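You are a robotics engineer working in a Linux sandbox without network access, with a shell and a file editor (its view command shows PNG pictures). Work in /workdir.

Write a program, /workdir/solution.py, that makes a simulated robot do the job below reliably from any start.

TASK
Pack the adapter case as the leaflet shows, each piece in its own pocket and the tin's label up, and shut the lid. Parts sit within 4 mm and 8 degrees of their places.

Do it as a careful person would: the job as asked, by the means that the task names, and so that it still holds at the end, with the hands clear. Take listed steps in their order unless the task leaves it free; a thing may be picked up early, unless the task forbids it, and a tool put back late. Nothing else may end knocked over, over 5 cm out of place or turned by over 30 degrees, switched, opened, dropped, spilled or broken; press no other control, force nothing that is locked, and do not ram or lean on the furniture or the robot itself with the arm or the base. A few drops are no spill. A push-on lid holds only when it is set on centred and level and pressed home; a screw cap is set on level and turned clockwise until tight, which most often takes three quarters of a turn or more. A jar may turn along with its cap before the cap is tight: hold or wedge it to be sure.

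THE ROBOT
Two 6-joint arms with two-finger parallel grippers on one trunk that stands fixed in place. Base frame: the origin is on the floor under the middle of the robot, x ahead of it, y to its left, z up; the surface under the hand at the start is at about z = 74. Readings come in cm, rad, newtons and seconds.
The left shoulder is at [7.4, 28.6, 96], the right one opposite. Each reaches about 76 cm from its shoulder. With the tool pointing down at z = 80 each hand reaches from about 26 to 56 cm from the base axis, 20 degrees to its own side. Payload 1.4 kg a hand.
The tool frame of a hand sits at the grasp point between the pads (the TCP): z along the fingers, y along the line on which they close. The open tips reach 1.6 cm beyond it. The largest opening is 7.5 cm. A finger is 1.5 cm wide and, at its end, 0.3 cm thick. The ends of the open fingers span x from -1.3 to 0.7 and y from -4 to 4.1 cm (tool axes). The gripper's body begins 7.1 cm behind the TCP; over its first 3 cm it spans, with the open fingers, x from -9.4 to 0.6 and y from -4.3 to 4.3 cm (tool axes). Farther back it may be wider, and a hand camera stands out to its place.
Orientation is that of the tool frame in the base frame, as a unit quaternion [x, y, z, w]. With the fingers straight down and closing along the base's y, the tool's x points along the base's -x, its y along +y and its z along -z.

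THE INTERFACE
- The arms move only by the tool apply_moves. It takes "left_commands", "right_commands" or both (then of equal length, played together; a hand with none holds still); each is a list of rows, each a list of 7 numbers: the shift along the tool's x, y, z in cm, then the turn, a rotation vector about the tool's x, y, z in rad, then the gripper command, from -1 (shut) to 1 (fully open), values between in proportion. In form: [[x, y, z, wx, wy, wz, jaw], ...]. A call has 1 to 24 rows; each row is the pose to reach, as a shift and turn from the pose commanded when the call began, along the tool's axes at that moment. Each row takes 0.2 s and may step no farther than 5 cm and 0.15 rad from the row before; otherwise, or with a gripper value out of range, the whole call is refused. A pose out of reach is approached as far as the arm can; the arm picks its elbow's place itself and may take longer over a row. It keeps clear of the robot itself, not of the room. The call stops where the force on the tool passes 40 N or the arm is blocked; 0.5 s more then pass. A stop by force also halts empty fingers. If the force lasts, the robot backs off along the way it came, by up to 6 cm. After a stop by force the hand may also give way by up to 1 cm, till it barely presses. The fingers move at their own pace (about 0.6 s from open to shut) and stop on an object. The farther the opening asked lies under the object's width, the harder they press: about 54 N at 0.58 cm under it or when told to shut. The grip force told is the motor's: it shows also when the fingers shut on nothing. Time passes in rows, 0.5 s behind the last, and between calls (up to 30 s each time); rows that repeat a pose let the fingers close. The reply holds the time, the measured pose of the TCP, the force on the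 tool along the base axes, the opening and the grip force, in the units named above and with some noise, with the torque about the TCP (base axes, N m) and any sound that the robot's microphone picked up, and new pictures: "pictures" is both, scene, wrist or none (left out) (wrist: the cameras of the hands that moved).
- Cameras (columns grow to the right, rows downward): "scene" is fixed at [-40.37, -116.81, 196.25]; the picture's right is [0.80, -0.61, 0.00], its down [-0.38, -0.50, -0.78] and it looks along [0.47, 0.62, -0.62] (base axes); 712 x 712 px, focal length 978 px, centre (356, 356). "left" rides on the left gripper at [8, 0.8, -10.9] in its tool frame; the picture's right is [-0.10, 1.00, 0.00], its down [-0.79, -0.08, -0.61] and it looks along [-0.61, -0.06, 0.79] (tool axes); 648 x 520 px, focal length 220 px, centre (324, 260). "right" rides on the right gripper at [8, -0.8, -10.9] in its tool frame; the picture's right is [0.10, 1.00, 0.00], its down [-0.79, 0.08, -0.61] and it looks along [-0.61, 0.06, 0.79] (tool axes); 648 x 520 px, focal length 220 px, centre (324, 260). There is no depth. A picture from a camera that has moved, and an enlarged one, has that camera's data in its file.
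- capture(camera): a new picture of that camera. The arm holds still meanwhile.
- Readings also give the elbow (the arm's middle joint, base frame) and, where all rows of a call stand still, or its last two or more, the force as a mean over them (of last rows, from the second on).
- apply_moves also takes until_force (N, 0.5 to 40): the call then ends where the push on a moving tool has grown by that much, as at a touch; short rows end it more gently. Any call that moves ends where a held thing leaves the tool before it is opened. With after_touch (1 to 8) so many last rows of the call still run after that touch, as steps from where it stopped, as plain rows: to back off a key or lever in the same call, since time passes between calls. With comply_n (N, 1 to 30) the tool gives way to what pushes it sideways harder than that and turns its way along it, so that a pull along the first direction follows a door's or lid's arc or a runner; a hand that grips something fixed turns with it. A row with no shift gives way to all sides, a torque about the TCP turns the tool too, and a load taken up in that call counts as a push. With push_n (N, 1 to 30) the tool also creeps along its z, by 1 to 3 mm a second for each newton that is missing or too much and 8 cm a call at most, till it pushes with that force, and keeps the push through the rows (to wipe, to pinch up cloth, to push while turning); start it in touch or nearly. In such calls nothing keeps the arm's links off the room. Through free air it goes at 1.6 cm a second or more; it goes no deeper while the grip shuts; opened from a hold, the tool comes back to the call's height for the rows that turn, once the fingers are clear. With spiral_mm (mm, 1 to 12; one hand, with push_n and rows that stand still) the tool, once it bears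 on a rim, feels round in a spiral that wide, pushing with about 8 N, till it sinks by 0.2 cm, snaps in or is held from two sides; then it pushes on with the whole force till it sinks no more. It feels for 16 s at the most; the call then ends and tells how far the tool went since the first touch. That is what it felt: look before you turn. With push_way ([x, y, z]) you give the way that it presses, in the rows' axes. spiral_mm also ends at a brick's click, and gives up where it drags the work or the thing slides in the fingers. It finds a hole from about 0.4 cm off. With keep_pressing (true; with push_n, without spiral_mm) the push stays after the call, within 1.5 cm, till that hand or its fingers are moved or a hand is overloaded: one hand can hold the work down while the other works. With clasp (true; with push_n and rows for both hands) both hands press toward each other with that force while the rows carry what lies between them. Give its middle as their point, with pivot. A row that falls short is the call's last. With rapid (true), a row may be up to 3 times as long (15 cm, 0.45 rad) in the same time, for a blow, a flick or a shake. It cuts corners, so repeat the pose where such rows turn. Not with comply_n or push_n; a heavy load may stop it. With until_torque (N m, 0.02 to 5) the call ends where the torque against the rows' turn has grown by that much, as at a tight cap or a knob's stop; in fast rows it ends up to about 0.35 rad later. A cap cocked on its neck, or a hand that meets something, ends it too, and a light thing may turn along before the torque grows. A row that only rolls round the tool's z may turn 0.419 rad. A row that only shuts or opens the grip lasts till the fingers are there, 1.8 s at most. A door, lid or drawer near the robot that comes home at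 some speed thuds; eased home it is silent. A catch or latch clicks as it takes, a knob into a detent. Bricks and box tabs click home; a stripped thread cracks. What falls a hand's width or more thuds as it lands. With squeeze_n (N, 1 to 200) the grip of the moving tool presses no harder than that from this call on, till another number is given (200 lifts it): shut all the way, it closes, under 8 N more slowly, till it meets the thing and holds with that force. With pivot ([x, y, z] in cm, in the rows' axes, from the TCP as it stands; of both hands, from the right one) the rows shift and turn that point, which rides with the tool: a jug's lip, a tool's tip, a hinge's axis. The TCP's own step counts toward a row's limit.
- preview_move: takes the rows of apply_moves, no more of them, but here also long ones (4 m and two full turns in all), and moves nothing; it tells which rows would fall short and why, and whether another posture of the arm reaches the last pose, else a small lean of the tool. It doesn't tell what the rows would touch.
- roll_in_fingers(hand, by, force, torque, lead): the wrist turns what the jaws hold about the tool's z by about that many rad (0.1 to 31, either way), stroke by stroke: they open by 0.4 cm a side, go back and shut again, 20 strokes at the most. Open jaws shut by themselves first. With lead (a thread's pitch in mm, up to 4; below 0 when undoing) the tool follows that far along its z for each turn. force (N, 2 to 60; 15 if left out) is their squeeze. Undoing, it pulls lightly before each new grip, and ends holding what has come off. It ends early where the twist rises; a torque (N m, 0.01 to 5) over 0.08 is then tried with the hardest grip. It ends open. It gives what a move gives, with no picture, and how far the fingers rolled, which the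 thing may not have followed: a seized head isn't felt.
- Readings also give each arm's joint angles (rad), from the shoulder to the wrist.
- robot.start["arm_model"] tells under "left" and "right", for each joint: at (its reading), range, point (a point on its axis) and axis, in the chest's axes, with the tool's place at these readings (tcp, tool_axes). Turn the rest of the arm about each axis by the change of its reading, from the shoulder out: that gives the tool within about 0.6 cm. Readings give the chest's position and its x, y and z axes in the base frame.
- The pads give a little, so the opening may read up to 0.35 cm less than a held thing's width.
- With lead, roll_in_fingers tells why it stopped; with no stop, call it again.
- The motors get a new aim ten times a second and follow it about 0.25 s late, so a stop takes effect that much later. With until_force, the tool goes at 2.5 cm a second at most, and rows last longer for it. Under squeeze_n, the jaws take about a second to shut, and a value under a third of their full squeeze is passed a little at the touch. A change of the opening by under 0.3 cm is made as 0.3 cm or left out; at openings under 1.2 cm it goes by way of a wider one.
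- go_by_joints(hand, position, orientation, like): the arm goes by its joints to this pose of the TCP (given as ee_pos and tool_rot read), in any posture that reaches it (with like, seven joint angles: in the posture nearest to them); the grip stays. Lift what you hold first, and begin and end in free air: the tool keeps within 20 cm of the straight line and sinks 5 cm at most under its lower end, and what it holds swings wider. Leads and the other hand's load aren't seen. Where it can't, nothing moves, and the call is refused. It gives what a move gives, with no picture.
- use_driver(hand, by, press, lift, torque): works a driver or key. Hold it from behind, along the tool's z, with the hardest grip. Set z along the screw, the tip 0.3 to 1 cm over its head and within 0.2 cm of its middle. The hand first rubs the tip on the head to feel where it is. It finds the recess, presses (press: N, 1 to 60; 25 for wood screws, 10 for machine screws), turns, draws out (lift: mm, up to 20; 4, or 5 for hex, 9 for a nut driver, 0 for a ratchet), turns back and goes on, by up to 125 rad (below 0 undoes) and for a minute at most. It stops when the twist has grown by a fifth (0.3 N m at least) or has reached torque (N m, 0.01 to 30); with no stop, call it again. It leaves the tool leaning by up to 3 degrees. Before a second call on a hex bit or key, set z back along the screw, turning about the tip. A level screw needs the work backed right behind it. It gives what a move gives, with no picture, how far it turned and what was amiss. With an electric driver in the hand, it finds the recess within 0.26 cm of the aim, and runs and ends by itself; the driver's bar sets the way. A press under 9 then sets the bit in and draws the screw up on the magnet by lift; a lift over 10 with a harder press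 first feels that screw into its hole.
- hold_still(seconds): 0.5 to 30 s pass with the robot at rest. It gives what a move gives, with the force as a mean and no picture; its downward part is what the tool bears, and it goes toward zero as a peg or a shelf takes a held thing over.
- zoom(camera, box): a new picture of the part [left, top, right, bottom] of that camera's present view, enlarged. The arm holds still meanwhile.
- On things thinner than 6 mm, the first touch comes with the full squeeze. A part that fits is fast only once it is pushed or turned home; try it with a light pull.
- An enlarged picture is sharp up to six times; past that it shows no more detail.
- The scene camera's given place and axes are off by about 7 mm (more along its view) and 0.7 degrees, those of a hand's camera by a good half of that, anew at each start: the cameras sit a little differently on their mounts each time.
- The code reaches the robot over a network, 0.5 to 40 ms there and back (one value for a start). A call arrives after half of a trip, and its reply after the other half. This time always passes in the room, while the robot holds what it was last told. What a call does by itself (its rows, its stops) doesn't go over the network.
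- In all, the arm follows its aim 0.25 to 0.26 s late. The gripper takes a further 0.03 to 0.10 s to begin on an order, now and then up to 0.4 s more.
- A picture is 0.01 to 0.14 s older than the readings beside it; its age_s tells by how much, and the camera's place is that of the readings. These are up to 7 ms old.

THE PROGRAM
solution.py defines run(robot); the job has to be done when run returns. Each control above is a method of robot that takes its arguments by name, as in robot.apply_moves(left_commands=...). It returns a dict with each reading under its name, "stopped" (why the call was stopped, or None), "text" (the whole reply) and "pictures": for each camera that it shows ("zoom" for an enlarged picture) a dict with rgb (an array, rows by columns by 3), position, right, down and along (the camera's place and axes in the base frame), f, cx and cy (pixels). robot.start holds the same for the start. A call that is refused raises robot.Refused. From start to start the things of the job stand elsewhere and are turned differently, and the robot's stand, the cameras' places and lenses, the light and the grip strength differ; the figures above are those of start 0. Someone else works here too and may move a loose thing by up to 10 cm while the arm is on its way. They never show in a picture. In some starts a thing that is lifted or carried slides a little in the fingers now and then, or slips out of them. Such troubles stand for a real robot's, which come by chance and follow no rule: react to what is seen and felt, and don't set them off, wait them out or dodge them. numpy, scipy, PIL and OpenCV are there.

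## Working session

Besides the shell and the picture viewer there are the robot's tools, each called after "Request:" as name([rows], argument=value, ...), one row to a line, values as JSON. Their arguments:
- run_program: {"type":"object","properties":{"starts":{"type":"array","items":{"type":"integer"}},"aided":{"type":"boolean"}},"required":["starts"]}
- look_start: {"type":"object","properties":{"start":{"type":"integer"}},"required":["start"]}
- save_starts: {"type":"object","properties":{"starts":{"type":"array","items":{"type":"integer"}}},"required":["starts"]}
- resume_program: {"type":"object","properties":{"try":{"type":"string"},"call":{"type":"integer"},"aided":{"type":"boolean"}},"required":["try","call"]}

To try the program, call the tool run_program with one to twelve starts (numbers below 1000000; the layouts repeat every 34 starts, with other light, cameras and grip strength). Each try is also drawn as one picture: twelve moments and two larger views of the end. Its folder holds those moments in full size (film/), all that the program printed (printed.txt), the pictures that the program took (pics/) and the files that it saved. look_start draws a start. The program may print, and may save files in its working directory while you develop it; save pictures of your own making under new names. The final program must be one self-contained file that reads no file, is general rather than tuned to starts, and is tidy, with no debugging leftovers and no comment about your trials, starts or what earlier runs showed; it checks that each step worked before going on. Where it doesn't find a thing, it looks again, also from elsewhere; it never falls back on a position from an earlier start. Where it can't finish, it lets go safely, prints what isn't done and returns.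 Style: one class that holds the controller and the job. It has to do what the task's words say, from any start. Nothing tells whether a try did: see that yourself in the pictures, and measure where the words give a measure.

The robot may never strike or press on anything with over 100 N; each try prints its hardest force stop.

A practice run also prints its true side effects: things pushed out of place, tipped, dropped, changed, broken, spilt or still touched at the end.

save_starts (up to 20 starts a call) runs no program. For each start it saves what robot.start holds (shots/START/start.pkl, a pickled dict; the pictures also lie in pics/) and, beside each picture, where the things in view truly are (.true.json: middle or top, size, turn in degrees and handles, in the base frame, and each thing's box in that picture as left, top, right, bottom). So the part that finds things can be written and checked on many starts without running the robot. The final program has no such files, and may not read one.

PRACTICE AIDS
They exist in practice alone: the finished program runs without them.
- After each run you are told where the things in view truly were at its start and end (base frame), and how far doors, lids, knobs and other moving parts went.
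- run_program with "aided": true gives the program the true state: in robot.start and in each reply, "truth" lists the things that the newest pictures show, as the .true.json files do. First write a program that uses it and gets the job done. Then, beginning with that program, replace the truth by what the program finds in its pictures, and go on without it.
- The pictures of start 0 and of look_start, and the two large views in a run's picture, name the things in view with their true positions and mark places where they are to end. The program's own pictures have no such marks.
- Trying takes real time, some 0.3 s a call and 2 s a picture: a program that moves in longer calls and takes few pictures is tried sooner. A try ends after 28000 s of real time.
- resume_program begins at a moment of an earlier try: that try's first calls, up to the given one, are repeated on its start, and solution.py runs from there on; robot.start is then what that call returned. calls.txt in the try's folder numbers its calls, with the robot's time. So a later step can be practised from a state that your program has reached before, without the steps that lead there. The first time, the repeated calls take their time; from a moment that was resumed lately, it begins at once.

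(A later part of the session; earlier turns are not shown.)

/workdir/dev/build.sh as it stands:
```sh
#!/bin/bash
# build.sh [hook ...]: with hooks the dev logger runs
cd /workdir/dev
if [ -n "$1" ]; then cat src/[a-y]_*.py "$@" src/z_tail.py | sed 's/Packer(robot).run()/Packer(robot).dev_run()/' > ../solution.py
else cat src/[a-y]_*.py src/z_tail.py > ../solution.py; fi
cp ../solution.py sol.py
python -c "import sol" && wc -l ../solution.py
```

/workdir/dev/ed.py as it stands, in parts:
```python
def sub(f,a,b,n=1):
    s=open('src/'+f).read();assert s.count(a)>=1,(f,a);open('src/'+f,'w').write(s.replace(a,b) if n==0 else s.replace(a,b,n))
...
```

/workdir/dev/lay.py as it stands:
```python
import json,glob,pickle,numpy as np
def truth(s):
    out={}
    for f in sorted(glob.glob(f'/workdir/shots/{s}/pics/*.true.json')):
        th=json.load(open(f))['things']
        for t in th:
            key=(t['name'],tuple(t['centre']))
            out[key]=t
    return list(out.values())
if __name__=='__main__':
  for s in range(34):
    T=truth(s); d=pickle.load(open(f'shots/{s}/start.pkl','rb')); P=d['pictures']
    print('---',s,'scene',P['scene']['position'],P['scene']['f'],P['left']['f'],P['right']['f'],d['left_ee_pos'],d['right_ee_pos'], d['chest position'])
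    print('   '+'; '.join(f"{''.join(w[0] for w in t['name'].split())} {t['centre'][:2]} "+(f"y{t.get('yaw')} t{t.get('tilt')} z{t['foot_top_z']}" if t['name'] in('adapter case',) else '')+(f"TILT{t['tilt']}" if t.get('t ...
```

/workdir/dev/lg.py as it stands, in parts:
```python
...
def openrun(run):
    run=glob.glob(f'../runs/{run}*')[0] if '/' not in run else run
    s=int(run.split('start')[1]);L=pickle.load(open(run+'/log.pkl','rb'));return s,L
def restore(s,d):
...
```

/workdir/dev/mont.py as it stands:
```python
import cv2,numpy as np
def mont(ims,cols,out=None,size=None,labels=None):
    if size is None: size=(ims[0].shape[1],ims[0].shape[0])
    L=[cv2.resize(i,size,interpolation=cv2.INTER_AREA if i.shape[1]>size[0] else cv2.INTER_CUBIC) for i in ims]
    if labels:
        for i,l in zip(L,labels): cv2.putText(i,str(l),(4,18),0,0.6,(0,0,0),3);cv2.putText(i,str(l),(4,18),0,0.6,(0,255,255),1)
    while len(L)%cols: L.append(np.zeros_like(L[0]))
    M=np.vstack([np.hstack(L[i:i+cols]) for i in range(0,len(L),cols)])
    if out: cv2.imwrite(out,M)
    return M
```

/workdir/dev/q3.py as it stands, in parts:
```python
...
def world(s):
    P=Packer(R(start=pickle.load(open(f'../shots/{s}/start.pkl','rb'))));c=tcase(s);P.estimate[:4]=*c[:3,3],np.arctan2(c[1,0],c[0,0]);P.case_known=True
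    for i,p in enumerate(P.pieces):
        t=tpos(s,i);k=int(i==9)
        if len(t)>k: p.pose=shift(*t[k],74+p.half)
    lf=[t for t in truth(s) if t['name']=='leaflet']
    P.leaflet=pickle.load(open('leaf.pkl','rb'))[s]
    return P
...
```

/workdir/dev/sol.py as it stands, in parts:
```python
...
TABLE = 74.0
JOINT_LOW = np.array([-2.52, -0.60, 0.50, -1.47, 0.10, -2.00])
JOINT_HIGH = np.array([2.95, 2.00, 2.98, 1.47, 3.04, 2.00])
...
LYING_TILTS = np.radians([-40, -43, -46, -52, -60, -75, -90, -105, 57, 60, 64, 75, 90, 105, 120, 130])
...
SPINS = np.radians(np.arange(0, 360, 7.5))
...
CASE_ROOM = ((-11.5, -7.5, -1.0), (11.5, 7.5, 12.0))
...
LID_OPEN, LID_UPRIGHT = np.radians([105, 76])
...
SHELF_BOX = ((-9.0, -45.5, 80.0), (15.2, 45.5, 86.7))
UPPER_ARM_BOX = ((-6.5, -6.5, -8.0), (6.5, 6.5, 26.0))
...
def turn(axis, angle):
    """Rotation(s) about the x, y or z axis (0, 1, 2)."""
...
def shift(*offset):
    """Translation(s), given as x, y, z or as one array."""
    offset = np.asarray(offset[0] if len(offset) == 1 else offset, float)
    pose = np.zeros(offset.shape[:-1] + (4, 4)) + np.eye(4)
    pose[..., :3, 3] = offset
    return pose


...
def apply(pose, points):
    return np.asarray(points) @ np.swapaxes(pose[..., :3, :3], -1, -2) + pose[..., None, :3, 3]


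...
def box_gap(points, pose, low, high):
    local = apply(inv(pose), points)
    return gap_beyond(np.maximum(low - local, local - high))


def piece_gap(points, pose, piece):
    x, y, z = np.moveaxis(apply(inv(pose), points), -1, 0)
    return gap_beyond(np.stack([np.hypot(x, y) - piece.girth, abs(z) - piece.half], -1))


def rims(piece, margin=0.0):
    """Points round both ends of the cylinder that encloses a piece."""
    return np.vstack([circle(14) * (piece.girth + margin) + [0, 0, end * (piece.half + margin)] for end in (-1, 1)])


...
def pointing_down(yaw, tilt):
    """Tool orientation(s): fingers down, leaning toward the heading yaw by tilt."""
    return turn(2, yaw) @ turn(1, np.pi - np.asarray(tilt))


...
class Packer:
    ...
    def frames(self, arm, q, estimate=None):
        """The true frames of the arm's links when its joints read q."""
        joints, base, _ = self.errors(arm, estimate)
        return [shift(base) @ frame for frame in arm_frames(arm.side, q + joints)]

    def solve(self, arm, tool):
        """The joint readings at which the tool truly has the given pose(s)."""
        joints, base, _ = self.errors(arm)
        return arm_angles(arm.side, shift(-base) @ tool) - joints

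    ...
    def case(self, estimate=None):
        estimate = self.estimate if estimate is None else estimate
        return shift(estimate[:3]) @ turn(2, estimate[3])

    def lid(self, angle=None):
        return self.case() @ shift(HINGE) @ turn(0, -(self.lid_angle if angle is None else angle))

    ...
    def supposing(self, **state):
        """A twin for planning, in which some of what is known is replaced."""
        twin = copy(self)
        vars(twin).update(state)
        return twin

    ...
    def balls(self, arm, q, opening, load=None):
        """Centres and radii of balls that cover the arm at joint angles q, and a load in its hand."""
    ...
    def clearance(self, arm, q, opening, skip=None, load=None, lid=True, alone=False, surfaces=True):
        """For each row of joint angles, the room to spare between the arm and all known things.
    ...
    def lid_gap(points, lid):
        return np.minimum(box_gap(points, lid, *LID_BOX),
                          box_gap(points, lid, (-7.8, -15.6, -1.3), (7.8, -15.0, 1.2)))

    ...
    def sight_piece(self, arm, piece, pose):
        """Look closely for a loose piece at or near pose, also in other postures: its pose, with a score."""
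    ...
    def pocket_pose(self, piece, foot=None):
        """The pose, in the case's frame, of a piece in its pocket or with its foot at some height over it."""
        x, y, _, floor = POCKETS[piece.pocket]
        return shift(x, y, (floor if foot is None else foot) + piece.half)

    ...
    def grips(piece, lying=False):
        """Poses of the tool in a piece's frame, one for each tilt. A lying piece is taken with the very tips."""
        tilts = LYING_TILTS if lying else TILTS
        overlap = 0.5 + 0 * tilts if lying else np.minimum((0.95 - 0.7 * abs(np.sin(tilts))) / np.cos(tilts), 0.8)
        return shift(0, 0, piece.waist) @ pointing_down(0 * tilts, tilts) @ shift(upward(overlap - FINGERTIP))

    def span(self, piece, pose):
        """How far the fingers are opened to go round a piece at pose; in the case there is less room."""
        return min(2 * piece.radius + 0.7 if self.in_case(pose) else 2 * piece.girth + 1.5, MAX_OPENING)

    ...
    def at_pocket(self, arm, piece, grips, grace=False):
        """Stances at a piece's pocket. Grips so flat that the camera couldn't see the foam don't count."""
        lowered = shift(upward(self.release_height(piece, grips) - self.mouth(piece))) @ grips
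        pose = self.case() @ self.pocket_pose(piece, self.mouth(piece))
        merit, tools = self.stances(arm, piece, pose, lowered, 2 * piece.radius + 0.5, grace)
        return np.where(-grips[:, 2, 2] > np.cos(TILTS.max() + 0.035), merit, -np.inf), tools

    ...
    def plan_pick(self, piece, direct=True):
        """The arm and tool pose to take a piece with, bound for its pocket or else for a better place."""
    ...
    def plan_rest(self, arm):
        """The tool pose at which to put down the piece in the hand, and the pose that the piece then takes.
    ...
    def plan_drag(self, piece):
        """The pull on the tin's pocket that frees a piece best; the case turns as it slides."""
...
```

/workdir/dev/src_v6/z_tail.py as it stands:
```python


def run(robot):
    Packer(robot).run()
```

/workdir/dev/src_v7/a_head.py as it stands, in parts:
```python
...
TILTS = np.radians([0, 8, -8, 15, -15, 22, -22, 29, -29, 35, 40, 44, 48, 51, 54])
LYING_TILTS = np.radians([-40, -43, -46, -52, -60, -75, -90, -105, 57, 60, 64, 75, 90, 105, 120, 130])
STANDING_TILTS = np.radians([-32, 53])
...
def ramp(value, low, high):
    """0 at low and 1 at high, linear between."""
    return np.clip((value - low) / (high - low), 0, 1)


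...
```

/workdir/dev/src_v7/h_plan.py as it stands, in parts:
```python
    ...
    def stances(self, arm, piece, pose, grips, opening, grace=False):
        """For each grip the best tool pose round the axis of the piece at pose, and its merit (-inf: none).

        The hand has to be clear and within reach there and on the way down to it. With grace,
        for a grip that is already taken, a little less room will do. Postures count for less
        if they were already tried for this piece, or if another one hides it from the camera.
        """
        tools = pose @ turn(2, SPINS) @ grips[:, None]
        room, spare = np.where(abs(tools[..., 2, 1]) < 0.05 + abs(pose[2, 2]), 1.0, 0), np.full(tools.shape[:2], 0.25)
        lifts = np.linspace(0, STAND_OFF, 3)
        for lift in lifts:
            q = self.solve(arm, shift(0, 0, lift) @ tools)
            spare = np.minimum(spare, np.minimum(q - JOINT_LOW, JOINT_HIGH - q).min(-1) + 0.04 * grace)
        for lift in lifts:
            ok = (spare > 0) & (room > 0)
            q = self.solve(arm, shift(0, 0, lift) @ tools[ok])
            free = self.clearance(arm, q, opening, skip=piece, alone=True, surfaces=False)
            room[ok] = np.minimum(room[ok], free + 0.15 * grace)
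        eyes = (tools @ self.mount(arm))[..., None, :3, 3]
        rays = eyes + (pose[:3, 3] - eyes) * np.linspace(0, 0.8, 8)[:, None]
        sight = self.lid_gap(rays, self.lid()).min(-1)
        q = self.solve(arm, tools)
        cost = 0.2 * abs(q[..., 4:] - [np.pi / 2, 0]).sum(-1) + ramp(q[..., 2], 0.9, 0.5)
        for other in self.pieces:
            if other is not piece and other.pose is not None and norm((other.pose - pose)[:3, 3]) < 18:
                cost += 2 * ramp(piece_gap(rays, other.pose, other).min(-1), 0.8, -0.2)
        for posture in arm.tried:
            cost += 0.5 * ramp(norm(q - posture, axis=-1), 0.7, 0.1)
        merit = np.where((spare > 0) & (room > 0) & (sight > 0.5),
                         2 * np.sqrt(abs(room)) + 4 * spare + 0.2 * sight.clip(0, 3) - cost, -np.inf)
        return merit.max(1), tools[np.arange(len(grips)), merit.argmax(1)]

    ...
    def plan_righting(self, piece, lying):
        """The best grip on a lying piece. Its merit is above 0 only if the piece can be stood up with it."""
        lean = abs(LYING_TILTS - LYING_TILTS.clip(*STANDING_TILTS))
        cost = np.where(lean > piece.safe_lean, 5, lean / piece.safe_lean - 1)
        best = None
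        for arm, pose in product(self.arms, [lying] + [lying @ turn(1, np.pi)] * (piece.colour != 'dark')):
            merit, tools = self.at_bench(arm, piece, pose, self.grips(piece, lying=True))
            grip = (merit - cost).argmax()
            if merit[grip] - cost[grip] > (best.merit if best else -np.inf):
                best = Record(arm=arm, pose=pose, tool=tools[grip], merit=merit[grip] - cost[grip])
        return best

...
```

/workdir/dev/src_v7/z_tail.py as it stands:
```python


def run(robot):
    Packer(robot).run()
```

```bash
cd /workdir/dev; cat > x1.py <<'E'
from lg import *
s,L=openrun('037_start258')
P,v,p=restore(s,L[-1])
hub=P.pieces[2]
for d in L[::-1]:
    if d['pieces'][2].pose is not None: print('found');hub.pose=d['pieces'][2].pose;break
if hub.pose is None:
    P,v,p=restore(s,L[32]);hub=P.pieces[2]
    P.look_at=lambda *a:v
    hub.pose=P.sight_piece(v.arm,hub,shift(23.5,23.4,76.1)).pose
    pose=hub.pose
    P,v,p=restore(s,L[-1]);hub=P.pieces[2];hub.pose=pose
print(hub.pose.round(2))
pickle.dump(hub.pose,open('hub258.pkl','wb'))
for arm in P.arms:
    g=P.grips(hub,True)
    tools=hub.pose@turn(2,SPINS)@g[:,None]
    for i,t in enumerate(LYING_TILTS):
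        for j in np.nonzero(abs(tools[i,:,2,1])<0.07)[0]:
            T=tools[i,j]
            if T[2,2]>-0.3: continue
            q=P.solve(arm,T)
            pts,rr=P.balls(arm,q,P.span(hub,hub.pose))
            sh=(box_gap(pts,np.eye(4),*SHELF_BOX)-1.8-rr).min()
            hand=rr<3.2
            ua=(box_gap(pts[hand],P.frames(arm,q)[0],*UPPER_ARM_BOX)-rr[hand]).min()
            print(arm.name,round(np.degrees(t)),j,q.round(2),'lim %.2f'%np.minimum(q-JOINT_LOW,JOINT_HIGH-q).min(),'room %.2f'%P.clearance(arm,q[None],P.span(hub,hub.pose),skip=hub,alone=True,surfaces=False)[0],'shelf %.1f ua %.1f'%(sh,ua))
E
python x1.py; python lg.py -b 037_start258 30,31,32
```

```text
found
[[ 0.02 -0.03 -1.   23.53]
 [-0.01 -1.    0.03 23.35]
 [-1.    0.01 -0.02 76.07]
 [ 0.    0.    0.    1.  ]]
left -40 24 [ 0.89  1.44  3.38 -2.39  2.19  0.63] lim -0.92 room -5.48 shelf -5.0 ua -5.0
left -43 24 [ 0.82  0.44  3.35 -1.34  2.12  0.59] lim -0.37 room -5.79 shelf -5.3 ua -3.9
left -46 24 [ 0.75 -0.04  3.3  -0.8   2.05  0.56] lim -0.32 room -5.42 shelf -4.9 ua -4.5
left -52 24 [ 0.64 -0.25  3.21 -0.44  1.93  0.5 ] lim -0.23 room -5.75 shelf -5.2 ua -3.7
left -60 24 [ 0.52 -0.25  3.1  -0.23  1.81  0.43] lim -0.12 room -6.25 shelf -5.7 ua -1.3
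left -75 24 [ 0.38 -0.07  2.86  0.05  1.65  0.34] lim 0.12 room -5.50 shelf -5.0 ua 1.3
left -90 24 [0.3  0.16 2.62 0.31 1.56 0.27] lim 0.36 room -2.96 shelf -2.5 ua -0.4
left -105 24 [0.25 0.41 2.37 0.57 1.5  0.22] lim 0.61 room -0.41 shelf 0.1 ua 3.3
left 57 0 [ 1.22  0.92  3.3  -1.36  2.11 -2.02] lim -0.32 room -8.06 shelf -7.6 ua -2.6
left 60 0 [ 1.12  0.65  3.3  -1.11  2.04 -2.11] lim -0.32 room -7.70 shelf -7.2 ua -3.4
left 64 0 [ 1.    0.24  3.28 -0.69  1.95 -2.23] lim -0.30 room -7.18 shelf -6.7 ua -4.5
left 75 0 [ 0.73 -0.2   3.16 -0.06  1.74 -2.46] lim -0.46 room -7.22 shelf -6.7 ua -3.9
left 90 0 [ 0.5  -0.13  2.94  0.28  1.57 -2.67] lim -0.67 room -4.94 shelf -4.4 ua 0.1
left 105 0 [ 0.37  0.08  2.7   0.56  1.48 -2.81] lim -0.81 room -2.93 shelf -2.4 ua 1.5
left 120 0 [ 0.29  0.32  2.45  0.82  1.43 -2.91] lim -0.91 room -0.70 shelf -0.2 ua 4.9
left 130 0 [ 0.26  0.49  2.29  1.    1.41 -2.96] lim -0.96 room 0.97 shelf 1.5 ua 7.1
right -40 24 [1.45 1.52 0.24 1.3  2.44 1.44] lim -0.26 room -5.43 shelf -4.9 ua 23.0
right -43 24 [1.43 1.51 0.24 1.31 2.39 1.43] lim -0.26 room -5.83 shelf -5.3 ua 23.0
right -46 24 [1.42 1.5  0.24 1.31 2.33 1.42] lim -0.26 room -5.47 shelf -5.0 ua 22.9
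right -52 24 [1.39 1.48 0.24 1.33 2.23 1.39] lim -0.26 room -5.86 shelf -5.4 ua 22.8
right -60 24 [1.34 1.47 0.24 1.35 2.09 1.36] lim -0.26 room -6.17 shelf -5.7 ua 22.7
right -75 24 [1.26 1.45 0.24 1.4  1.82 1.3 ] lim -0.26 room -5.73 shelf -5.2 ua 21.5
right -90 24 [1.18 1.46 0.24 1.47 1.57 1.24] lim -0.26 room -3.32 shelf -2.8 ua 19.2
right -105 24 [1.11 1.49 0.24 1.54 1.33 1.15] lim -0.26 room -1.56 shelf -1.1 ua 17.3
right 57 0 [ 1.49  1.57  0.24  1.34  2.15 -1.61] lim -0.26 room -8.10 shelf -7.6 ua 22.8
right 60 0 [ 1.48  1.55  0.24  1.35  2.1  -1.62] lim -0.26 room -7.74 shelf -7.2 ua 22.7
right 64 0 [ 1.46  1.54  0.24  1.36  2.02 -1.64] lim -0.26 room -7.23 shelf -6.7 ua 22.6
right 75 0 [ 1.41  1.5   0.24  1.4   1.83 -1.68] lim -0.26 room -7.27 shelf -6.8 ua 22.4
right 90 0 [ 1.33  1.46  0.24  1.47  1.57 -1.76] lim -0.26 room -5.40 shelf -4.9 ua 21.4
right 105 0 [ 1.25  1.45  0.24  1.55  1.32 -1.85] lim -0.26 room -4.09 shelf -3.6 ua 19.3
right 120 0 [ 1.17  1.47  0.24  1.66  1.09 -1.96] lim -0.26 room -3.03 shelf -2.5 ua 16.8
right 130 0 [ 1.13  1.49  0.24  1.75  0.94 -2.06] lim -0.28 room -2.44 shelf -1.9 ua 14.9
```

View /workdir/dev/m0.png

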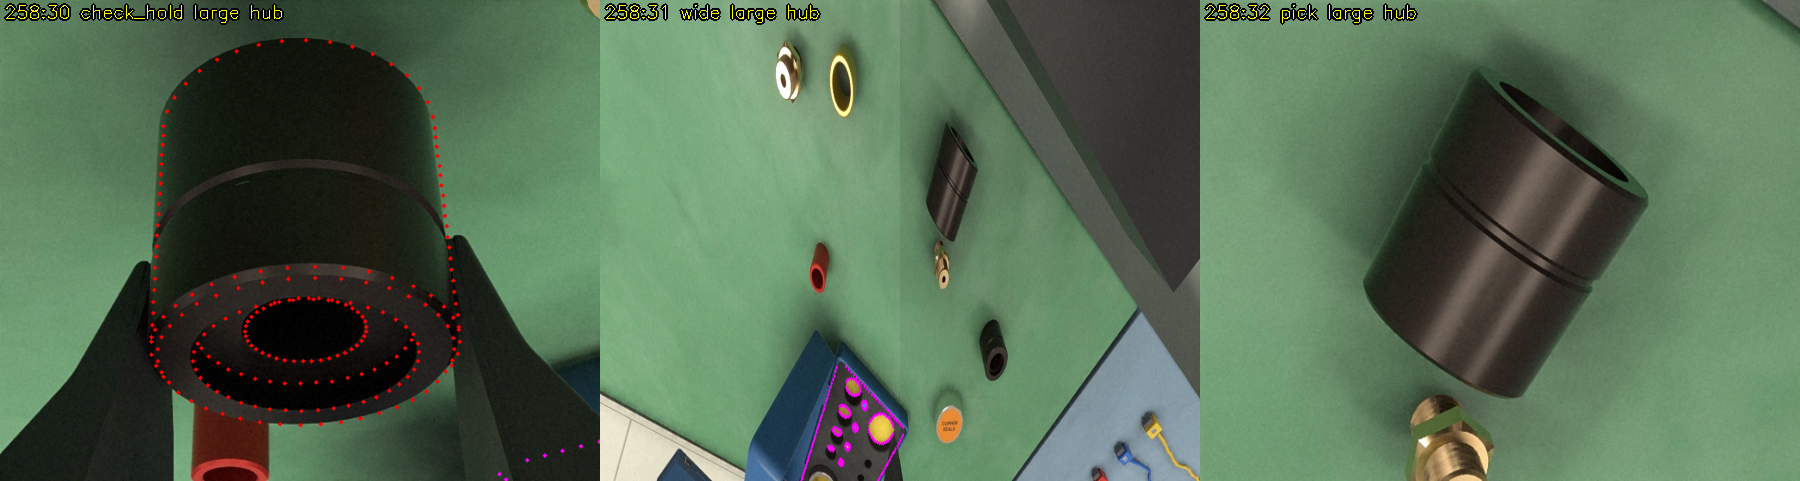

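```bash
cd /workdir/runs; for d in 03[2-7]_*; do [ -f $d/trace.txt ] && awk -v d=$d '/grasp .* True/{g=$0; gsub(/.*\[/,"",g); gsub(/\].*/,"",g)} /check_hold/ && /view/ {t=$NF} /view .* pick /{tp=$NF} /left the tool/{print d, g, "lastpick",tp, "at", $2, $6,$7}' $d/trace.txt; done; echo; grep -c "grasp .* True" 03[2-7]_*/trace.txt | awk -F: '{s+=$2} END{print s, NR}'; cat /workdir/dev/q3.py
```

```text
034_start151 'left', 'small ring' lastpick 116.0 at 134.4 row 14
035_start198 'left', 'small ring' lastpick 136.2 at 143.6 row 8
036_start216 'left', 'large ring' lastpick 69.7 at 87.8 row 3
036_start228 'left', 'second adapter' lastpick 805.1 at 812.7 row 8
037_start240 'right', 'second adapter' lastpick 594.2 at 598.9 row 5
037_start240 'right', 'second adapter' lastpick 627.2 at 631.8 row 5
037_start240 'right', 'second adapter' lastpick 679.7 at 687.2 row 9
037_start257 'right', 'first adapter' lastpick 457.3 at 465.9 row 3
037_start257 'right', 'second adapter' lastpick 498.8 at 502.9 row 5
037_start258 'left', 'large hub' lastpick 182.6 at 188.7 row 6

486 39
from off import *
import sys
def world(s):
    P=Packer(R(start=pickle.load(open(f'../shots/{s}/start.pkl','rb'))));c=tcase(s);P.estimate[:4]=*c[:3,3],np.arctan2(c[1,0],c[0,0]);P.case_known=True
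    for i,p in enumerate(P.pieces):
        t=tpos(s,i);k=int(i==9)
        if len(t)>k: p.pose=shift(*t[k],74+p.half)
    lf=[t for t in truth(s) if t['name']=='leaflet']
    P.leaflet=pickle.load(open('leaf.pkl','rb'))[s]
    return P
if __name__=='__main__':
  for s in range(34):
    P=world(s);o=[];t=time.time()
    for a0,goal in((LID_OPEN,LID_UPRIGHT),(LID_UPRIGHT,LID_OPEN),(LID_OPEN,0)):
        if goal==0:
            for p in P.pieces: p.pose,p.seat=None,P.pocket_pose(p)
        P.lid_angle=a0;an=np.linspace(a0,goal,int(abs(goal-a0)/0.06)+2);pl=P.plan_lid(an)
        o.append((pl.arm.name[0],int(np.degrees(an[len(pl.tools)-1]).round())) if len(pl.tools) else None)
    print(s,P.estimate[:2],int(np.degrees(P.estimate[3])),o,'%.1fs'%(time.time()-t))
```

```bash
cd /workdir/runs; grep -n -A28 "plan_pick \['second adapter'\]" 037_start240/trace.txt | cut -c1-150 | head -60;  grep -A22 "plan_pick \['second adapter'\]" 037_start228/trace.txt | cut -c1-150 | head -30
```

```text
386:   plan_pick ['second adapter'] ('right', 'tilt 0', array([ 40.3, -18. ,  78.6])) 0.4s
387-   slow route 3.1
388-  view 100 pick second adapter right 590.3
389-   fit_piece ['second adapter'] 0.55 0.2s
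390-   fit_piece ['second adapter'] 0.55 0.2s
391-  view 101 pick second adapter right 594.2
392-   fit_piece ['second adapter'] 0.50 0.3s
393-   fit_piece ['second adapter'] 0.50 0.3s
394-   grasp ['right', 'second adapter'] True 2.4s
395-   !! 598.9 apply_moves stopped in row 5 (right hand): the held thing left the tool; the commanded pose is now the measured one ['stopped in row 5
396-   pick ['second adapter'] False 24.4s
397-  view 102 wide None right 605.4
398-   find_case_again ['right'] True 9.8s
399-  view 103 wide second adapter right 608.9
400-   sight_case [] False 0.7s
401-  view 104 pick second adapter right 608.9
402-   fit_piece ['second adapter'] 0.72 0.2s
403-   fit_piece ['second adapter'] 0.72 0.2s
404-   pick_out ['second adapter'] ('0.72', array([ 40.5, -18.6,  76. ]), '1.00') 4.3s
405-   search ['second adapter'] True 13.6s
406:   plan_pick ['second adapter'] ('right', 'tilt 1', array([ 40.5, -18.5,  78.5])) 0.3s
407-  view 105 pick second adapter right 619.0
408-   fit_piece ['second adapter'] 0.52 0.2s
409-   fit_piece ['second adapter'] 0.51 0.2s
410-  view 106 pick second adapter right 625.0
411-   fit_piece ['second adapter'] 0.51 0.3s
412-   fit_piece ['second adapter'] 0.51 0.4s
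413-  view 107 pick second adapter right 627.2
414-   fit_piece ['second adapter'] 0.53 0.2s
415-   fit_piece ['second adapter'] 0.52 0.2s
416-   grasp ['right', 'second adapter'] True 2.2s
417-   !! 631.8 apply_moves stopped in row 5 (right hand): the held thing left the tool; the commanded pose is now the measured one ['stopped in row 5
418-   pick ['second adapter'] False 32.1s
419-  view 108 wide None right 639.7
420-   find_case_again ['right'] True 10.8s
421-  view 109 wide second adapter right 643.0
422-   sight_case [] False 0.9s
423-  view 110 pick second adapter right 643.0
424-   fit_piece ['second adapter'] 0.20 0.3s
425-   fit_piece ['second adapter'] 0.20 0.2s
426-   fit_piece ['second adapter'] 0.14 0.3s
427-   fit_piece ['second adapter'] 0.10 0.3s
428-   fit_piece ['second adapter'] 0.15 0.3s
429-   fit_piece ['second adapter'] 0.31 0.3s
430-   fit_piece ['second adapter'] 0.32 0.3s
431-   fit_piece ['second adapter'] 0.15 0.4s
432-   fit_piece ['second adapter'] 0.12 0.4s
433-   fit_piece ['second adapter'] 0.14 0.3s
434-   sight_piece ['right', 'second adapter'] ('0.44', array([ 38.9, -22.5,  74.7]), '0.09') 5.9s
--
454:   plan_pick ['second adapter'] None 0.0s
455-   fetch_from_behind_lid ['second adapter'] False 0.0s
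456-   plan_drag ['second adapter'] (-inf, None) 0.1s
457-   drag_case ['second adapter'] False 0.1s
458-  view 114 wide second adapter right 664.8
459-   sight_case [] False 0.7s
460-  view 115 pick second adapter right 664.8
461-   fit_piece ['second adapter'] 0.39 0.3s
462-   fit_piece ['second adapter'] 0.26 0.2s
463-   pick_out ['second adapter'] ('0.54', array([ 38.7, -22.4,  74.7]), '-0.02') 3.6s
   plan_pick ['second adapter'] ('right', 'tilt 0', array([ 36.7, -46.5,  78.6])) 0.5s
  view 113 pick second adapter right 645.5
   fit_piece ['second adapter'] 0.18 0.3s
   fit_piece ['second adapter'] 0.10 0.3s
   fit_piece ['second adapter'] 0.22 0.4s
   fit_piece ['second adapter'] 0.21 0.4s
   fit_piece ['second adapter'] 0.06 0.3s
   fit_piece ['second adapter'] 0.23 0.2s
   fit_piece ['second adapter'] 0.25 0.2s
   fit_piece ['second adapter'] 0.22 0.3s
   fit_piece ['second adapter'] 0.18 0.3s
   fit_piece ['second adapter'] 0.19 0.4s
   sight_piece ['right', 'second adapter'] ('0.33', array([ 34.5, -48. ,  75.3]), '-0.11') 4.7s
   pick ['second adapter'] False 20.2s
  view 114 wide None right 659.3
   find_case_again ['right'] True 14.5s
  view 115 wide second adapter right 668.8
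   sight_case [] False 0.4s
  view 116 pick second adapter right 668.8
   fit_piece ['second adapter'] 0.20 0.3s
   fit_piece ['second adapter'] 0.18 0.2s
   fit_piece ['second adapter'] 0.26 0.2s
   fit_piece ['second adapter'] 0.18 0.2s
--
   plan_pick ['second adapter'] ('left', 'tilt 29', array([32.1, -2.6, 78.5])) 0.3s
  view 124 pick second adapter left 706.9
   fit_piece ['second adapter'] 0.57 0.3s
   fit_piece ['second adapter'] 0.57 0.3s
  view 125 pick second adapter left 712.7
   fit_piece ['second adapter'] 0.51 0.3s
```

```bash
cd /workdir/runs; grep -n -B12 -A3 "left the tool" 037_start257/trace.txt | cut -c1-130 | grep -v fit_piece; grep -n -A14 "plan_pick \['first adapter'\]" 037_start240/trace.txt | cut -c1-130 | grep -v fit_piece; grep -n -i "opening\|left the tool" 037_start240/calls.txt | head -5;  grep -n -B3 -A2 "left the tool" 037_start240/calls.txt | cut -c1-330
```

```text
338-  view 84 pick first adapter right 457.3
341-   grasp ['right', 'first adapter'] True 2.1s
342-  view 85 check_hold first adapter right 461.2
344-     held [0.91 0.01 2.41] -29.0 op 1.27
345-   pick ['first adapter'] True 18.6s
346-  view 86 place first adapter right 464.0
348-     held [0.89 0.01 2.44] -29.1 op 1.27
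349-     servo [0.25 0.1 ] foot 4.53 lean 0.4 sc 0.47
350:   !! 465.9 apply_moves stopped in row 3 (right hand): the held thing left the tool; the commanded pose is now the measured on
351-   sight_over_pocket ['right'] None 0.0s
352-   place ['right'] False 13.5s
353-  view 87 wide None left 482.2
--
358-     seat first adapter [0.08 0.01 0.05] case lean 0.3 sc 0.71
359-   inspect [] True 14.5s
360-   plan_pick ['second adapter'] ('right', 'tilt 8', array([ 22.4, -21.2,  78.6])) 0.4s
361-  view 89 pick second adapter right 494.4
364-  view 90 pick second adapter right 498.8
367-   grasp ['right', 'second adapter'] True 2.3s
368:   !! 502.9 apply_moves stopped in row 5 (right hand): the held thing left the tool; the commanded pose is now the measured on
369-   pick ['second adapter'] False 24.9s
370-  view 91 wide None right 508.0
371-   find_case_again ['right'] True 6.2s
341:   plan_pick ['first adapter'] ('right', 'tilt 8', array([ 43.2, -24.3,  78.6])) 0.4s
342-  view 90 pick first adapter right 532.2
345-  view 91 pick first adapter right 537.6
348-   grasp ['right', 'first adapter'] True 2.4s
349-  view 92 check_hold first adapter right 541.5
353-     held [0.12 0.03 2.29] -8.3 op 1.28
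354-   pick ['first adapter'] True 22.8s
355-  view 93 place first adapter right 547.8
```

```bash
cd /workdir/dev; python lg.py -b 037_start240 91,92,101,107 037_start257 84,90; head -c 600 ../runs/037_start240/calls.txt; grep -n " 59[0-9]\.\| 600\." ../runs/037_start240/calls.txt | cut -c1-250
```

```text
1 3.4 s apply_moves
2 5.9 s apply_moves
3 6.0 s capture
4 7.7 s apply_moves
5 7.8 s zoom
6 7.8 s zoom
7 10.1 s apply_moves
8 10.2 s zoom
9 10.2 s zoom
10 12.6 s apply_moves
11 12.6 s zoom
12 12.6 s zoom
13 14.7 s apply_moves
14 14.8 s zoom
15 14.8 s zoom
16 18.8 s apply_moves
17 20.5 s apply_moves
18 20.6 s zoom
19 20.6 s zoom
20 22.9 s apply_moves
21 22.9 s zoom
22 23.0 s zoom
23 25.3 s apply_moves
24 25.3 s zoom
25 25.4 s zoom
26 27.5 s apply_moves
27 27.5 s zoom
28 27.6 s zoom
29 43.3 s apply_moves
30 47.0 s apply_moves
31 47.1 s zoom
32 47.1 s zoom
33 52.5 s apply_moves
34 57.3 s apply_mov324:324 590.3 s apply_moves
325:325 590.3 s zoom
326:326 592.7 s apply_moves
327:327 593.4 s apply_moves
328:328 594.2 s apply_moves
329:329 594.2 s zoom
330:330 596.7 s apply_moves
331:331 598.9 s apply_moves
332:332 599.6 s go_by_joints
```

View /workdir/dev/m0.png

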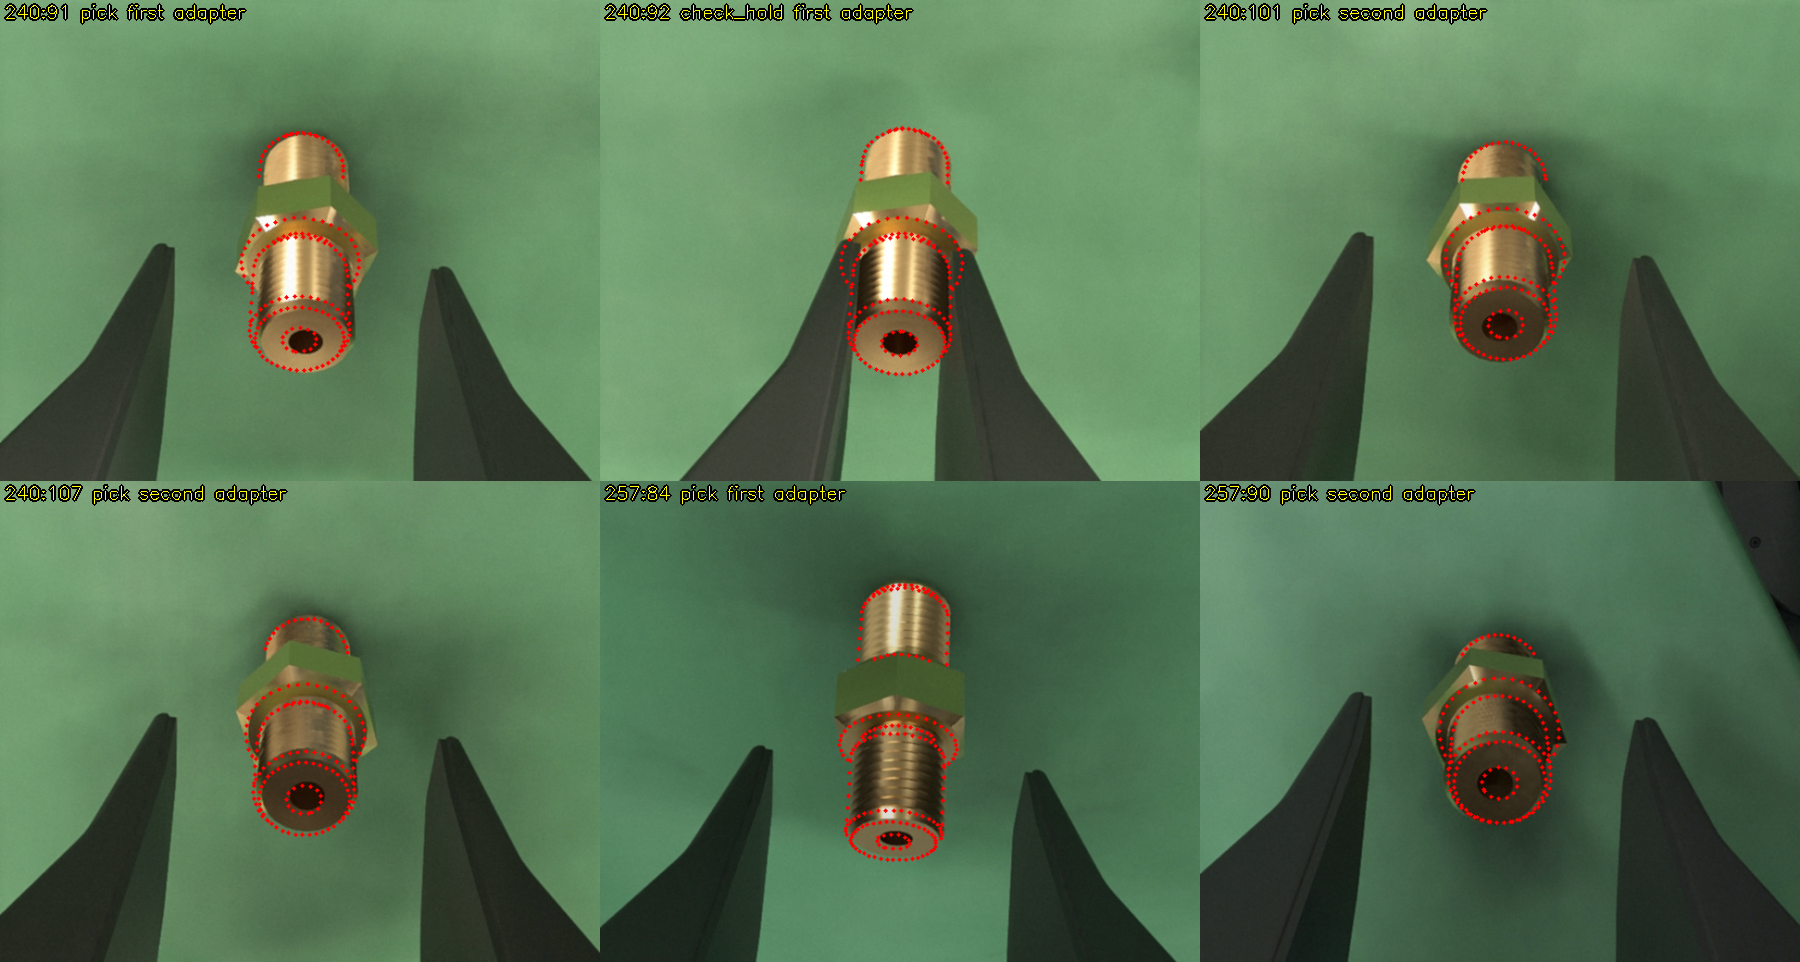

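```bash
cd /workdir/dev; cat off.py; cat > x2.py <<'E'
from q3 import *
# Monte-Carlo: can a piece that fell on its side be stood up?
rng=np.random.default_rng(int(sys.argv[1]));N=int(sys.argv[2]);res=[]
for n in range(N):
    s=rng.integers(34);i=rng.integers(2,10);P=world(s)
    for a in P.arms: a.q=P.solve(a,shift(26,-44*a.side,100)@pointing_down(-0.6*a.side,0))
    for p in P.pieces[:i]: p.pose,p.seat=None,P.pocket_pose(p)
    p=P.pieces[i]
    if p.pose is None: continue
    a,b=p.pose[:3,3],(P.case()@P.pocket_pose(p))[:3,3];p.pose=None
    for _ in range(50):
        m=a+(b-a)*rng.random()*(rng.random()<0.5)+rng.normal(size=3)*3.5;m[2]=TABLE+p.flank
        pose=shift(m)@turn(2,rng.random()*6.283)@turn(1,np.pi/2);pts=apply(pose,rims(p))
        if box_gap(pts,P.case(),*CASE_ROOM).min()>0 and P.lid_gap(pts,P.lid()).min()>0 and m[0]>17 and all(piece_gap(pts,o.pose,o).min()>0 for o in P.pieces if o.pose is not None): break
    p.pose=pose;steps=[];t=time.time();ok=False
    for k in range(6):
        if p.pose[2,2]>0.9: ok=P.plan_pick(p) is not None;break
        pl=P.plan_pick(p)
        if pl is None:
            if P.supposing(lid_angle=LID_UPRIGHT).plan_pick(p,direct=False): steps.append('lid');ok=True
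            elif P.plan_drag(p).move is not None: steps.append('drag');ok=True
            else: steps.append('nopick')
            break
        arm=pl.arm;arm.q=P.solve(arm,shift(0,0,3.2)@pl.tool);arm.held=R(piece=p,pose=inv(pl.tool)@pl.pose);arm.opening=2*p.radius;p.pose=None
        if np.isfinite(P.at_pocket(arm,p,inv(arm.held.pose)[None],True)[0][0]): ok=True;steps.append('direct');break
        r=P.plan_rest(arm);arm.held=None
        if r.tool is None: steps.append('norest');break
        p.pose=r.pose;steps.append('up' if r.pose[2,2]>0.9 else 'lay')
    res.append(ok)
    if not ok or len(steps)>3 or time.time()-t>8:
        gap=min([piece_gap(pts,o.pose,o).min() for o in P.pieces if o.pose is not None and o is not p]+[9])
        print(ok,s,p.name,m.round(0),'head %d'%np.degrees(np.arctan2(pose[1,2],pose[0,2])),steps,'case %.1f lid %.1f other %.1f'%(box_gap(pts,P.case(),*CASE_ROOM).min(),P.lid_gap(pts,P.lid()).min(),gap),'%.0fs'%(time.time()-t),flush=True)
print(np.mean(res),len(res))
E
(timeout 280 python x2.py 0 120 > a.txt &  timeout 280 python x2.py 1 120 > b.txt; wait); cat a.txt b.txt
```

```text
import pickle,cv2,glob,numpy as np,importlib,time
from types import SimpleNamespace as R
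from lay import truth
from mont import mont
np.set_printoptions(precision=2,suppress=True,linewidth=170)
import sol
from sol import *
RUNS=sorted(glob.glob('../runs/01[12]_start*'))
def load(run):
    s=int(run.split('start')[1]);L=pickle.load(open(run+'/log.pkl','rb'))
    P=Packer(R(start=pickle.load(open(f'../shots/{s%34}/start.pkl','rb'))))
    V=[]
    for d in L:
        arm=P.arms[d['arm']=='right'];arm.mount=d['mount']
        raw=cv2.imdecode(d['png'],1);arm.q=d['q'];arm.opening=d['opening'];v=P.develop(arm,np.split(raw,raw.shape[1]//648,1),d['f'],d['centre']);v.raw=raw;v.d=d;V.append(v)
    return s,P,V
def tcase(s):
    c=[t for t in truth(s%34) if t['name']=='adapter case'][0];return shift(*c['centre'][:2],74)@turn(2,np.radians(c['yaw']))
def calib(P,V):
    for a in P.arms: P.sight_fingertips([v for v in V if v.arm is a and v.d['tag']=='survey'])
    sp=[P.spot_case(v).score for v in V]
    for k in np.argsort(sp)[::-1]: P.sight_case(V[k])
TN=['large pilot ring','small pilot ring','large drive hub','small drive hub','red injector sleeve','yellow injector sleeve','purple injector sleeve','blue injector sleeve','brass adapter','brass adapter','seal tin']
def tpos(s,i): return [np.array(t['centre'][:2]) for t in truth(s%34) if t['name']==TN[i]]
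False 13 first adapter [39. -7. 75.] head -165 ['nopick'] case 3.8 lid 0.4 other 9.0 1s
False 21 large hub [19. -1. 76.] head 146 ['nopick'] case 17.0 lid 13.7 other 9.0 0s
False 33 blue sleeve [ 38. -19.  75.] head 8 ['nopick'] case 6.2 lid 2.5 other 9.0 0s
False 33 purple sleeve [ 36. -19.  75.] head -56 ['nopick'] case 5.9 lid 2.2 other 8.4 0s
False 7 red sleeve [ 68. -25.  75.] head 113 ['nopick'] case 11.7 lid 26.7 other 9.0 0s
False 33 yellow sleeve [ 54. -16.  75.] head 153 ['nopick'] case 4.6 lid 1.2 other 9.0 0s
False 31 purple sleeve [ 18. -15.  75.] head -25 ['nopick'] case 12.3 lid 27.0 other 3.6 1s
False 4 red sleeve [34. -5. 75.] head -55 ['nopick'] case 3.0 lid 18.1 other 1.0 1s
0.9327731092436975 119
False 33 first adapter [66. -5. 75.] head -71 ['nopick'] case 13.2 lid 14.0 other 6.4 0s
False 12 small hub [70. 31. 76.] head 98 ['nopick'] case 16.9 lid 29.5 other 9.0 0s
False 23 blue sleeve [ 62. -12.  75.] head 102 ['nopick'] case 13.4 lid 22.2 other 9.0 0s
False 31 small hub [23. 45. 76.] head -176 ['nopick'] case 29.9 lid 34.1 other 9.0 0s
False 25 small hub [65. 17. 76.] head 56 ['nopick'] case 4.7 lid 2.6 other 9.0 0s
False 16 yellow sleeve [58. -5. 75.] head 140 ['nopick'] case 5.2 lid 1.6 other 7.9 0s
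False 10 yellow sleeve [ 38. -15.  75.] head 103 ['nopick'] case 8.5 lid 8.6 other 1.4 0s
False 16 yellow sleeve [54. -5. 75.] head -23 ['nopick'] case 4.8 lid 1.2 other 9.0 1s
False 0 first adapter [ 32. -12.  75.] head -151 ['nopick'] case 1.4 lid 0.1 other 7.1 1s
False 29 second adapter [39. -0. 75.] head -145 ['nopick'] case 1.5 lid 0.0 other 9.0 1s
False 10 yellow sleeve [ 33. -13.  75.] head -138 ['nopick'] case 5.5 lid 4.9 other 1.0 1s
False 12 large hub [31. 24. 76.] head 90 ['nopick'] case 11.2 lid 8.3 other 1.4 0s
False 20 yellow sleeve [22. 14. 75.] head -137 ['nopick'] case 15.9 lid 15.5 other 5.8 1s
0.8907563025210085 119
```

```bash
cd /workdir/dev; cat > x3.py <<'E'
from ed import *
sub('src/a_head.py',"LYING_TILTS = np.radians([-40, -43, -46, -52, -60, -75, -90, -105, 57, 60, 64, 75, 90, 105, 120, 130])",
"LYING_TILTS = np.radians(np.r_[-40, -43, -46, -52, -60:-128:-7.5, 57, 60, 64, 70:146:7.5])")
sub('src/h_plan.py',"""        room, spare = np.where(abs(tools[..., 2, 1]) < 0.05 + abs(pose[2, 2]), 1.0, 0), np.full(tools.shape[:2], 0.25)
""","""        slant = abs(tools[..., 2, 1])
        room, spare = np.where((slant < 0.55) & (tools[..., 2, 2] < 0.2), 1.0, 0), np.full(slant.shape, 0.25)
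""")
sub('src/h_plan.py',"+ ramp(q[..., 2], 0.9, 0.5)\n","+ ramp(q[..., 2], 0.9, 0.5) + 4 * slant\n")
sub('src/h_plan.py',"""        best = None
        for arm, pose in product""","""        lying, best = shift(0, 0, max(TABLE + piece.flank - lying[2, 3], 0)) @ lying, None
        for arm, pose in product""")
E
cat ed.py; python x3.py; ./build.sh hook_log.py; (timeout 280 python x2.py 0 120 > a.txt &  timeout 280 python x2.py 1 120 > b.txt; wait); cat a.txt b.txt
```

```text
def sub(f,a,b,n=1):
    s=open('src/'+f).read();assert s.count(a)>=1,(f,a);open('src/'+f,'w').write(s.replace(a,b) if n==0 else s.replace(a,b,n))
def between(f,a,b,new):
    s=open('src/'+f).read();i=s.index(a);j=s.index(b,i) if b else len(s);open('src/'+f,'w').write(s[:i]+new+s[j:])
1822 ../solution.py
False 13 first adapter [39. -7. 75.] head -165 ['nopick'] case 3.8 lid 0.4 other 9.0 1s
False 21 large hub [19. -1. 76.] head 146 ['nopick'] case 17.0 lid 13.7 other 9.0 0s
False 33 blue sleeve [ 38. -19.  75.] head 8 ['nopick'] case 6.2 lid 2.5 other 9.0 1s
False 33 purple sleeve [ 36. -19.  75.] head -56 ['nopick'] case 5.9 lid 2.2 other 8.4 0s
False 7 red sleeve [ 68. -25.  75.] head 113 ['nopick'] case 11.7 lid 26.7 other 9.0 0s
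False 33 yellow sleeve [ 54. -16.  75.] head 153 ['nopick'] case 4.6 lid 1.2 other 9.0 1s
False 31 purple sleeve [ 18. -15.  75.] head -25 ['nopick'] case 12.3 lid 27.0 other 3.6 1s
False 4 red sleeve [34. -5. 75.] head -55 ['nopick'] case 3.0 lid 18.1 other 1.0 1s
0.9327731092436975 119
False 33 first adapter [66. -5. 75.] head -71 ['nopick'] case 13.2 lid 14.0 other 6.4 0s
False 12 small hub [70. 31. 76.] head 98 ['nopick'] case 16.9 lid 29.5 other 9.0 0s
False 23 blue sleeve [ 62. -12.  75.] head 102 ['nopick'] case 13.4 lid 22.2 other 9.0 0s
False 31 small hub [23. 45. 76.] head -176 ['nopick'] case 29.9 lid 34.1 other 9.0 0s
False 25 small hub [65. 17. 76.] head 56 ['nopick'] case 4.7 lid 2.6 other 9.0 0s
False 16 yellow sleeve [58. -5. 75.] head 140 ['nopick'] case 5.2 lid 1.6 other 7.9 1s
False 10 yellow sleeve [ 38. -15.  75.] head 103 ['nopick'] case 8.5 lid 8.6 other 1.4 1s
False 16 yellow sleeve [54. -5. 75.] head -23 ['nopick'] case 4.8 lid 1.2 other 9.0 1s
False 0 first adapter [ 32. -12.  75.] head -151 ['nopick'] case 1.4 lid 0.1 other 7.1 0s
False 29 second adapter [39. -0. 75.] head -145 ['nopick'] case 1.5 lid 0.0 other 9.0 1s
False 10 yellow sleeve [ 33. -13.  75.] head -138 ['nopick'] case 5.5 lid 4.9 other 1.0 0s
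False 12 large hub [31. 24. 76.] head 90 ['nopick'] case 11.2 lid 8.3 other 1.4 0s
False 20 yellow sleeve [22. 14. 75.] head -137 ['nopick'] case 15.9 lid 15.5 other 5.8 1s
0.8907563025210085 119Traceback (most recent call last):
  File "/workdir/dev/x3.py", line 2, in <module>
    sub('src/a_head.py',"LYING_TILTS = np.radians([-40, -43, -46, -52, -60, -75, -90, -105, 57, 60, 64, 75, 90, 105, 120, 130])",
    ~~~^^^^^^^^^^^^^^^^^^^^^^^^^^^^^^^^^^^^^^^^^^^^^^^^^^^^^^^^^^^^^^^^^^^^^^^^^^^^^^^^^^^^^^^^^^^^^^^^^^^^^^^^^^^^^^^^^^^^^^^^^^
    "LYING_TILTS = np.radians(np.r_[-40, -43, -46, -52, -60:-128:-7.5, 57, 60, 64, 70:146:7.5])")
    ^^^^^^^^^^^^^^^^^^^^^^^^^^^^^^^^^^^^^^^^^^^^^^^^^^^^^^^^^^^^^^^^^^^^^^^^^^^^^^^^^^^^^^^^^^^^^
  File "/workdir/dev/ed.py", line 2, in sub
    s=open('src/'+f).read();assert s.count(a)>=1,(f,a);open('src/'+f,'w').write(s.replace(a,b) if n==0 else s.replace(a,b,n))
      ~~~~^^^^^^^^^^
FileNotFoundError: [Errno 2] No such file or directory: 'src/src/a_head.py'
```

```bash
cd /workdir/dev; sed -i "s#'src/#'#; s/np.where((slant < 0.55) & (tools\[..., 2, 2\] < 0.2), 1.0, 0)/np.where(slant < 0.55, 1.0, 0)/" x3.py; python x3.py && ./build.sh hook_log.py && (timeout 280 python x2.py 0 120 > a.txt &  timeout 280 python x2.py 1 120 > b.txt; wait); cat a.txt b.txt
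```

```text
1823 ../solution.py
False 21 large hub [19. -1. 76.] head 146 ['nopick'] case 17.0 lid 13.7 other 9.0 1s
False 7 red sleeve [ 68. -25.  75.] head 113 ['nopick'] case 11.7 lid 26.7 other 9.0 1s
False 31 purple sleeve [ 18. -15.  75.] head -25 ['nopick'] case 12.3 lid 27.0 other 3.6 3s
False 4 red sleeve [34. -5. 75.] head -55 ['nopick'] case 3.0 lid 18.1 other 1.0 2s
0.9663865546218487 119
False 33 first adapter [66. -5. 75.] head -71 ['nopick'] case 13.2 lid 14.0 other 6.4 1s
False 12 small hub [70. 31. 76.] head 98 ['nopick'] case 16.9 lid 29.5 other 9.0 0s
False 16 yellow sleeve [58. -5. 75.] head 140 ['nopick'] case 5.2 lid 1.6 other 7.9 1s
False 10 yellow sleeve [ 38. -15.  75.] head 103 ['nopick'] case 8.5 lid 8.6 other 1.4 1s
False 0 first adapter [ 32. -12.  75.] head -151 ['nopick'] case 1.4 lid 0.1 other 7.1 2s
False 29 second adapter [39. -0. 75.] head -145 ['nopick'] case 1.5 lid 0.0 other 9.0 2s
False 10 yellow sleeve [ 33. -13.  75.] head -138 ['nopick'] case 5.5 lid 4.9 other 1.0 1s
0.9411764705882353 119
```

```bash
cd /workdir/dev; cat hook_drop.py; cat pf.py; python pf.py 037 | head -40
```

```text
    def do_job(self):
        self.survey()
        by={p.name:p for p in self.pieces};place=type(self).place;todo={'large hub':'bench','red sleeve':'foam','first adapter':'foam','second adapter':'bench','tin':'foam'}
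        def dropping(who,arm):
            p=arm.held.piece;how=todo.pop(p.name,None)
            if not how: return place(who,arm)
            if how=='foam':
                m,t=self.at_pocket(arm,p,inv(arm.held.pose)[None],True);self.engage(arm,shift(self.case()[:3,:2]@([-4,2] if p.name=='tin' else [4,-4] if 'sleeve' in p.name else [3,3])+[0,0,4.5])@t[0])
            else: self.rise(arm,1.5)
            self.glide(arm,self.tool(arm)@turn(0,0.5 if how=='foam' else 0.85 if 'hub' in p.name else 0.6))
            p.last_seen,arm.held=self.tool(arm)[:3,3],None
            self.set_opening(arm,7.5);self.log('DROPPED',p.name);return False
        type(self).place=dropping
        for n in ('large ring','large hub','red sleeve','first adapter','second adapter','tin'):
            if not self.pack(by[n]): self.let_go()
        return False
import sys,glob,re
for f in sorted(glob.glob('../runs/'+sys.argv[1]+'*/trace.txt')):
    L=open(f).read().split('\n')
    for i,l in enumerate(L):
        if re.match(r"\s+place \[.*False",l):
            j=i-1
            while not re.match(r"\s+(pick|find_case_again) \[",L[j]): j-=1
            v=[x.split() for x in L[j:i] if x.startswith('  view')]
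            print(f[8:-10],v and (v[0][1],*v[0][3:-1]),[x.split()[-3] for x in L[j:i] if 'held [' in x][:1],' | '.join(re.sub(r'\s+',' ',x.replace('servo','').replace('foot','f').replace('lean','l').replace('sc ','')) for x in L[j:i] if 'servo' in x or '!!' in x or 'None' in x or 'False' in x or 'seat' in x)[:1100])
037_start240 [] []  !! 687.2 apply_moves stopped in row 9 (right hand): the held thing left the tool; the commanded pose is now the measured one ['stopped in row 9 (right hand): the held thing left the tool; the commanded pose is now the measured one'] |  engage ['right'] False 5.4s |  set_down ['right'] False 5.5s
037_start257 ('86', 'first', 'adapter', 'right') ['-29.1']  [0.25 0.1 ] f 4.53 l 0.4 0.47 |  !! 465.9 apply_moves stopped in row 3 (right hand): the held thing left the tool; the commanded pose is now the measured one ['stopped in row 3 (right hand): the held thing left the tool; the commanded pose is now the measured one'] |  sight_over_pocket ['right'] None 0.0s
037_start258 [] []  !! 188.7 apply_moves stopped in row 6 (left hand): the held thing left the tool; the commanded pose is now the measured one ['stopped in row 6 (left hand): the held thing left the tool; the commanded pose is now the measured one'] |  engage ['left'] False 4.9s
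```

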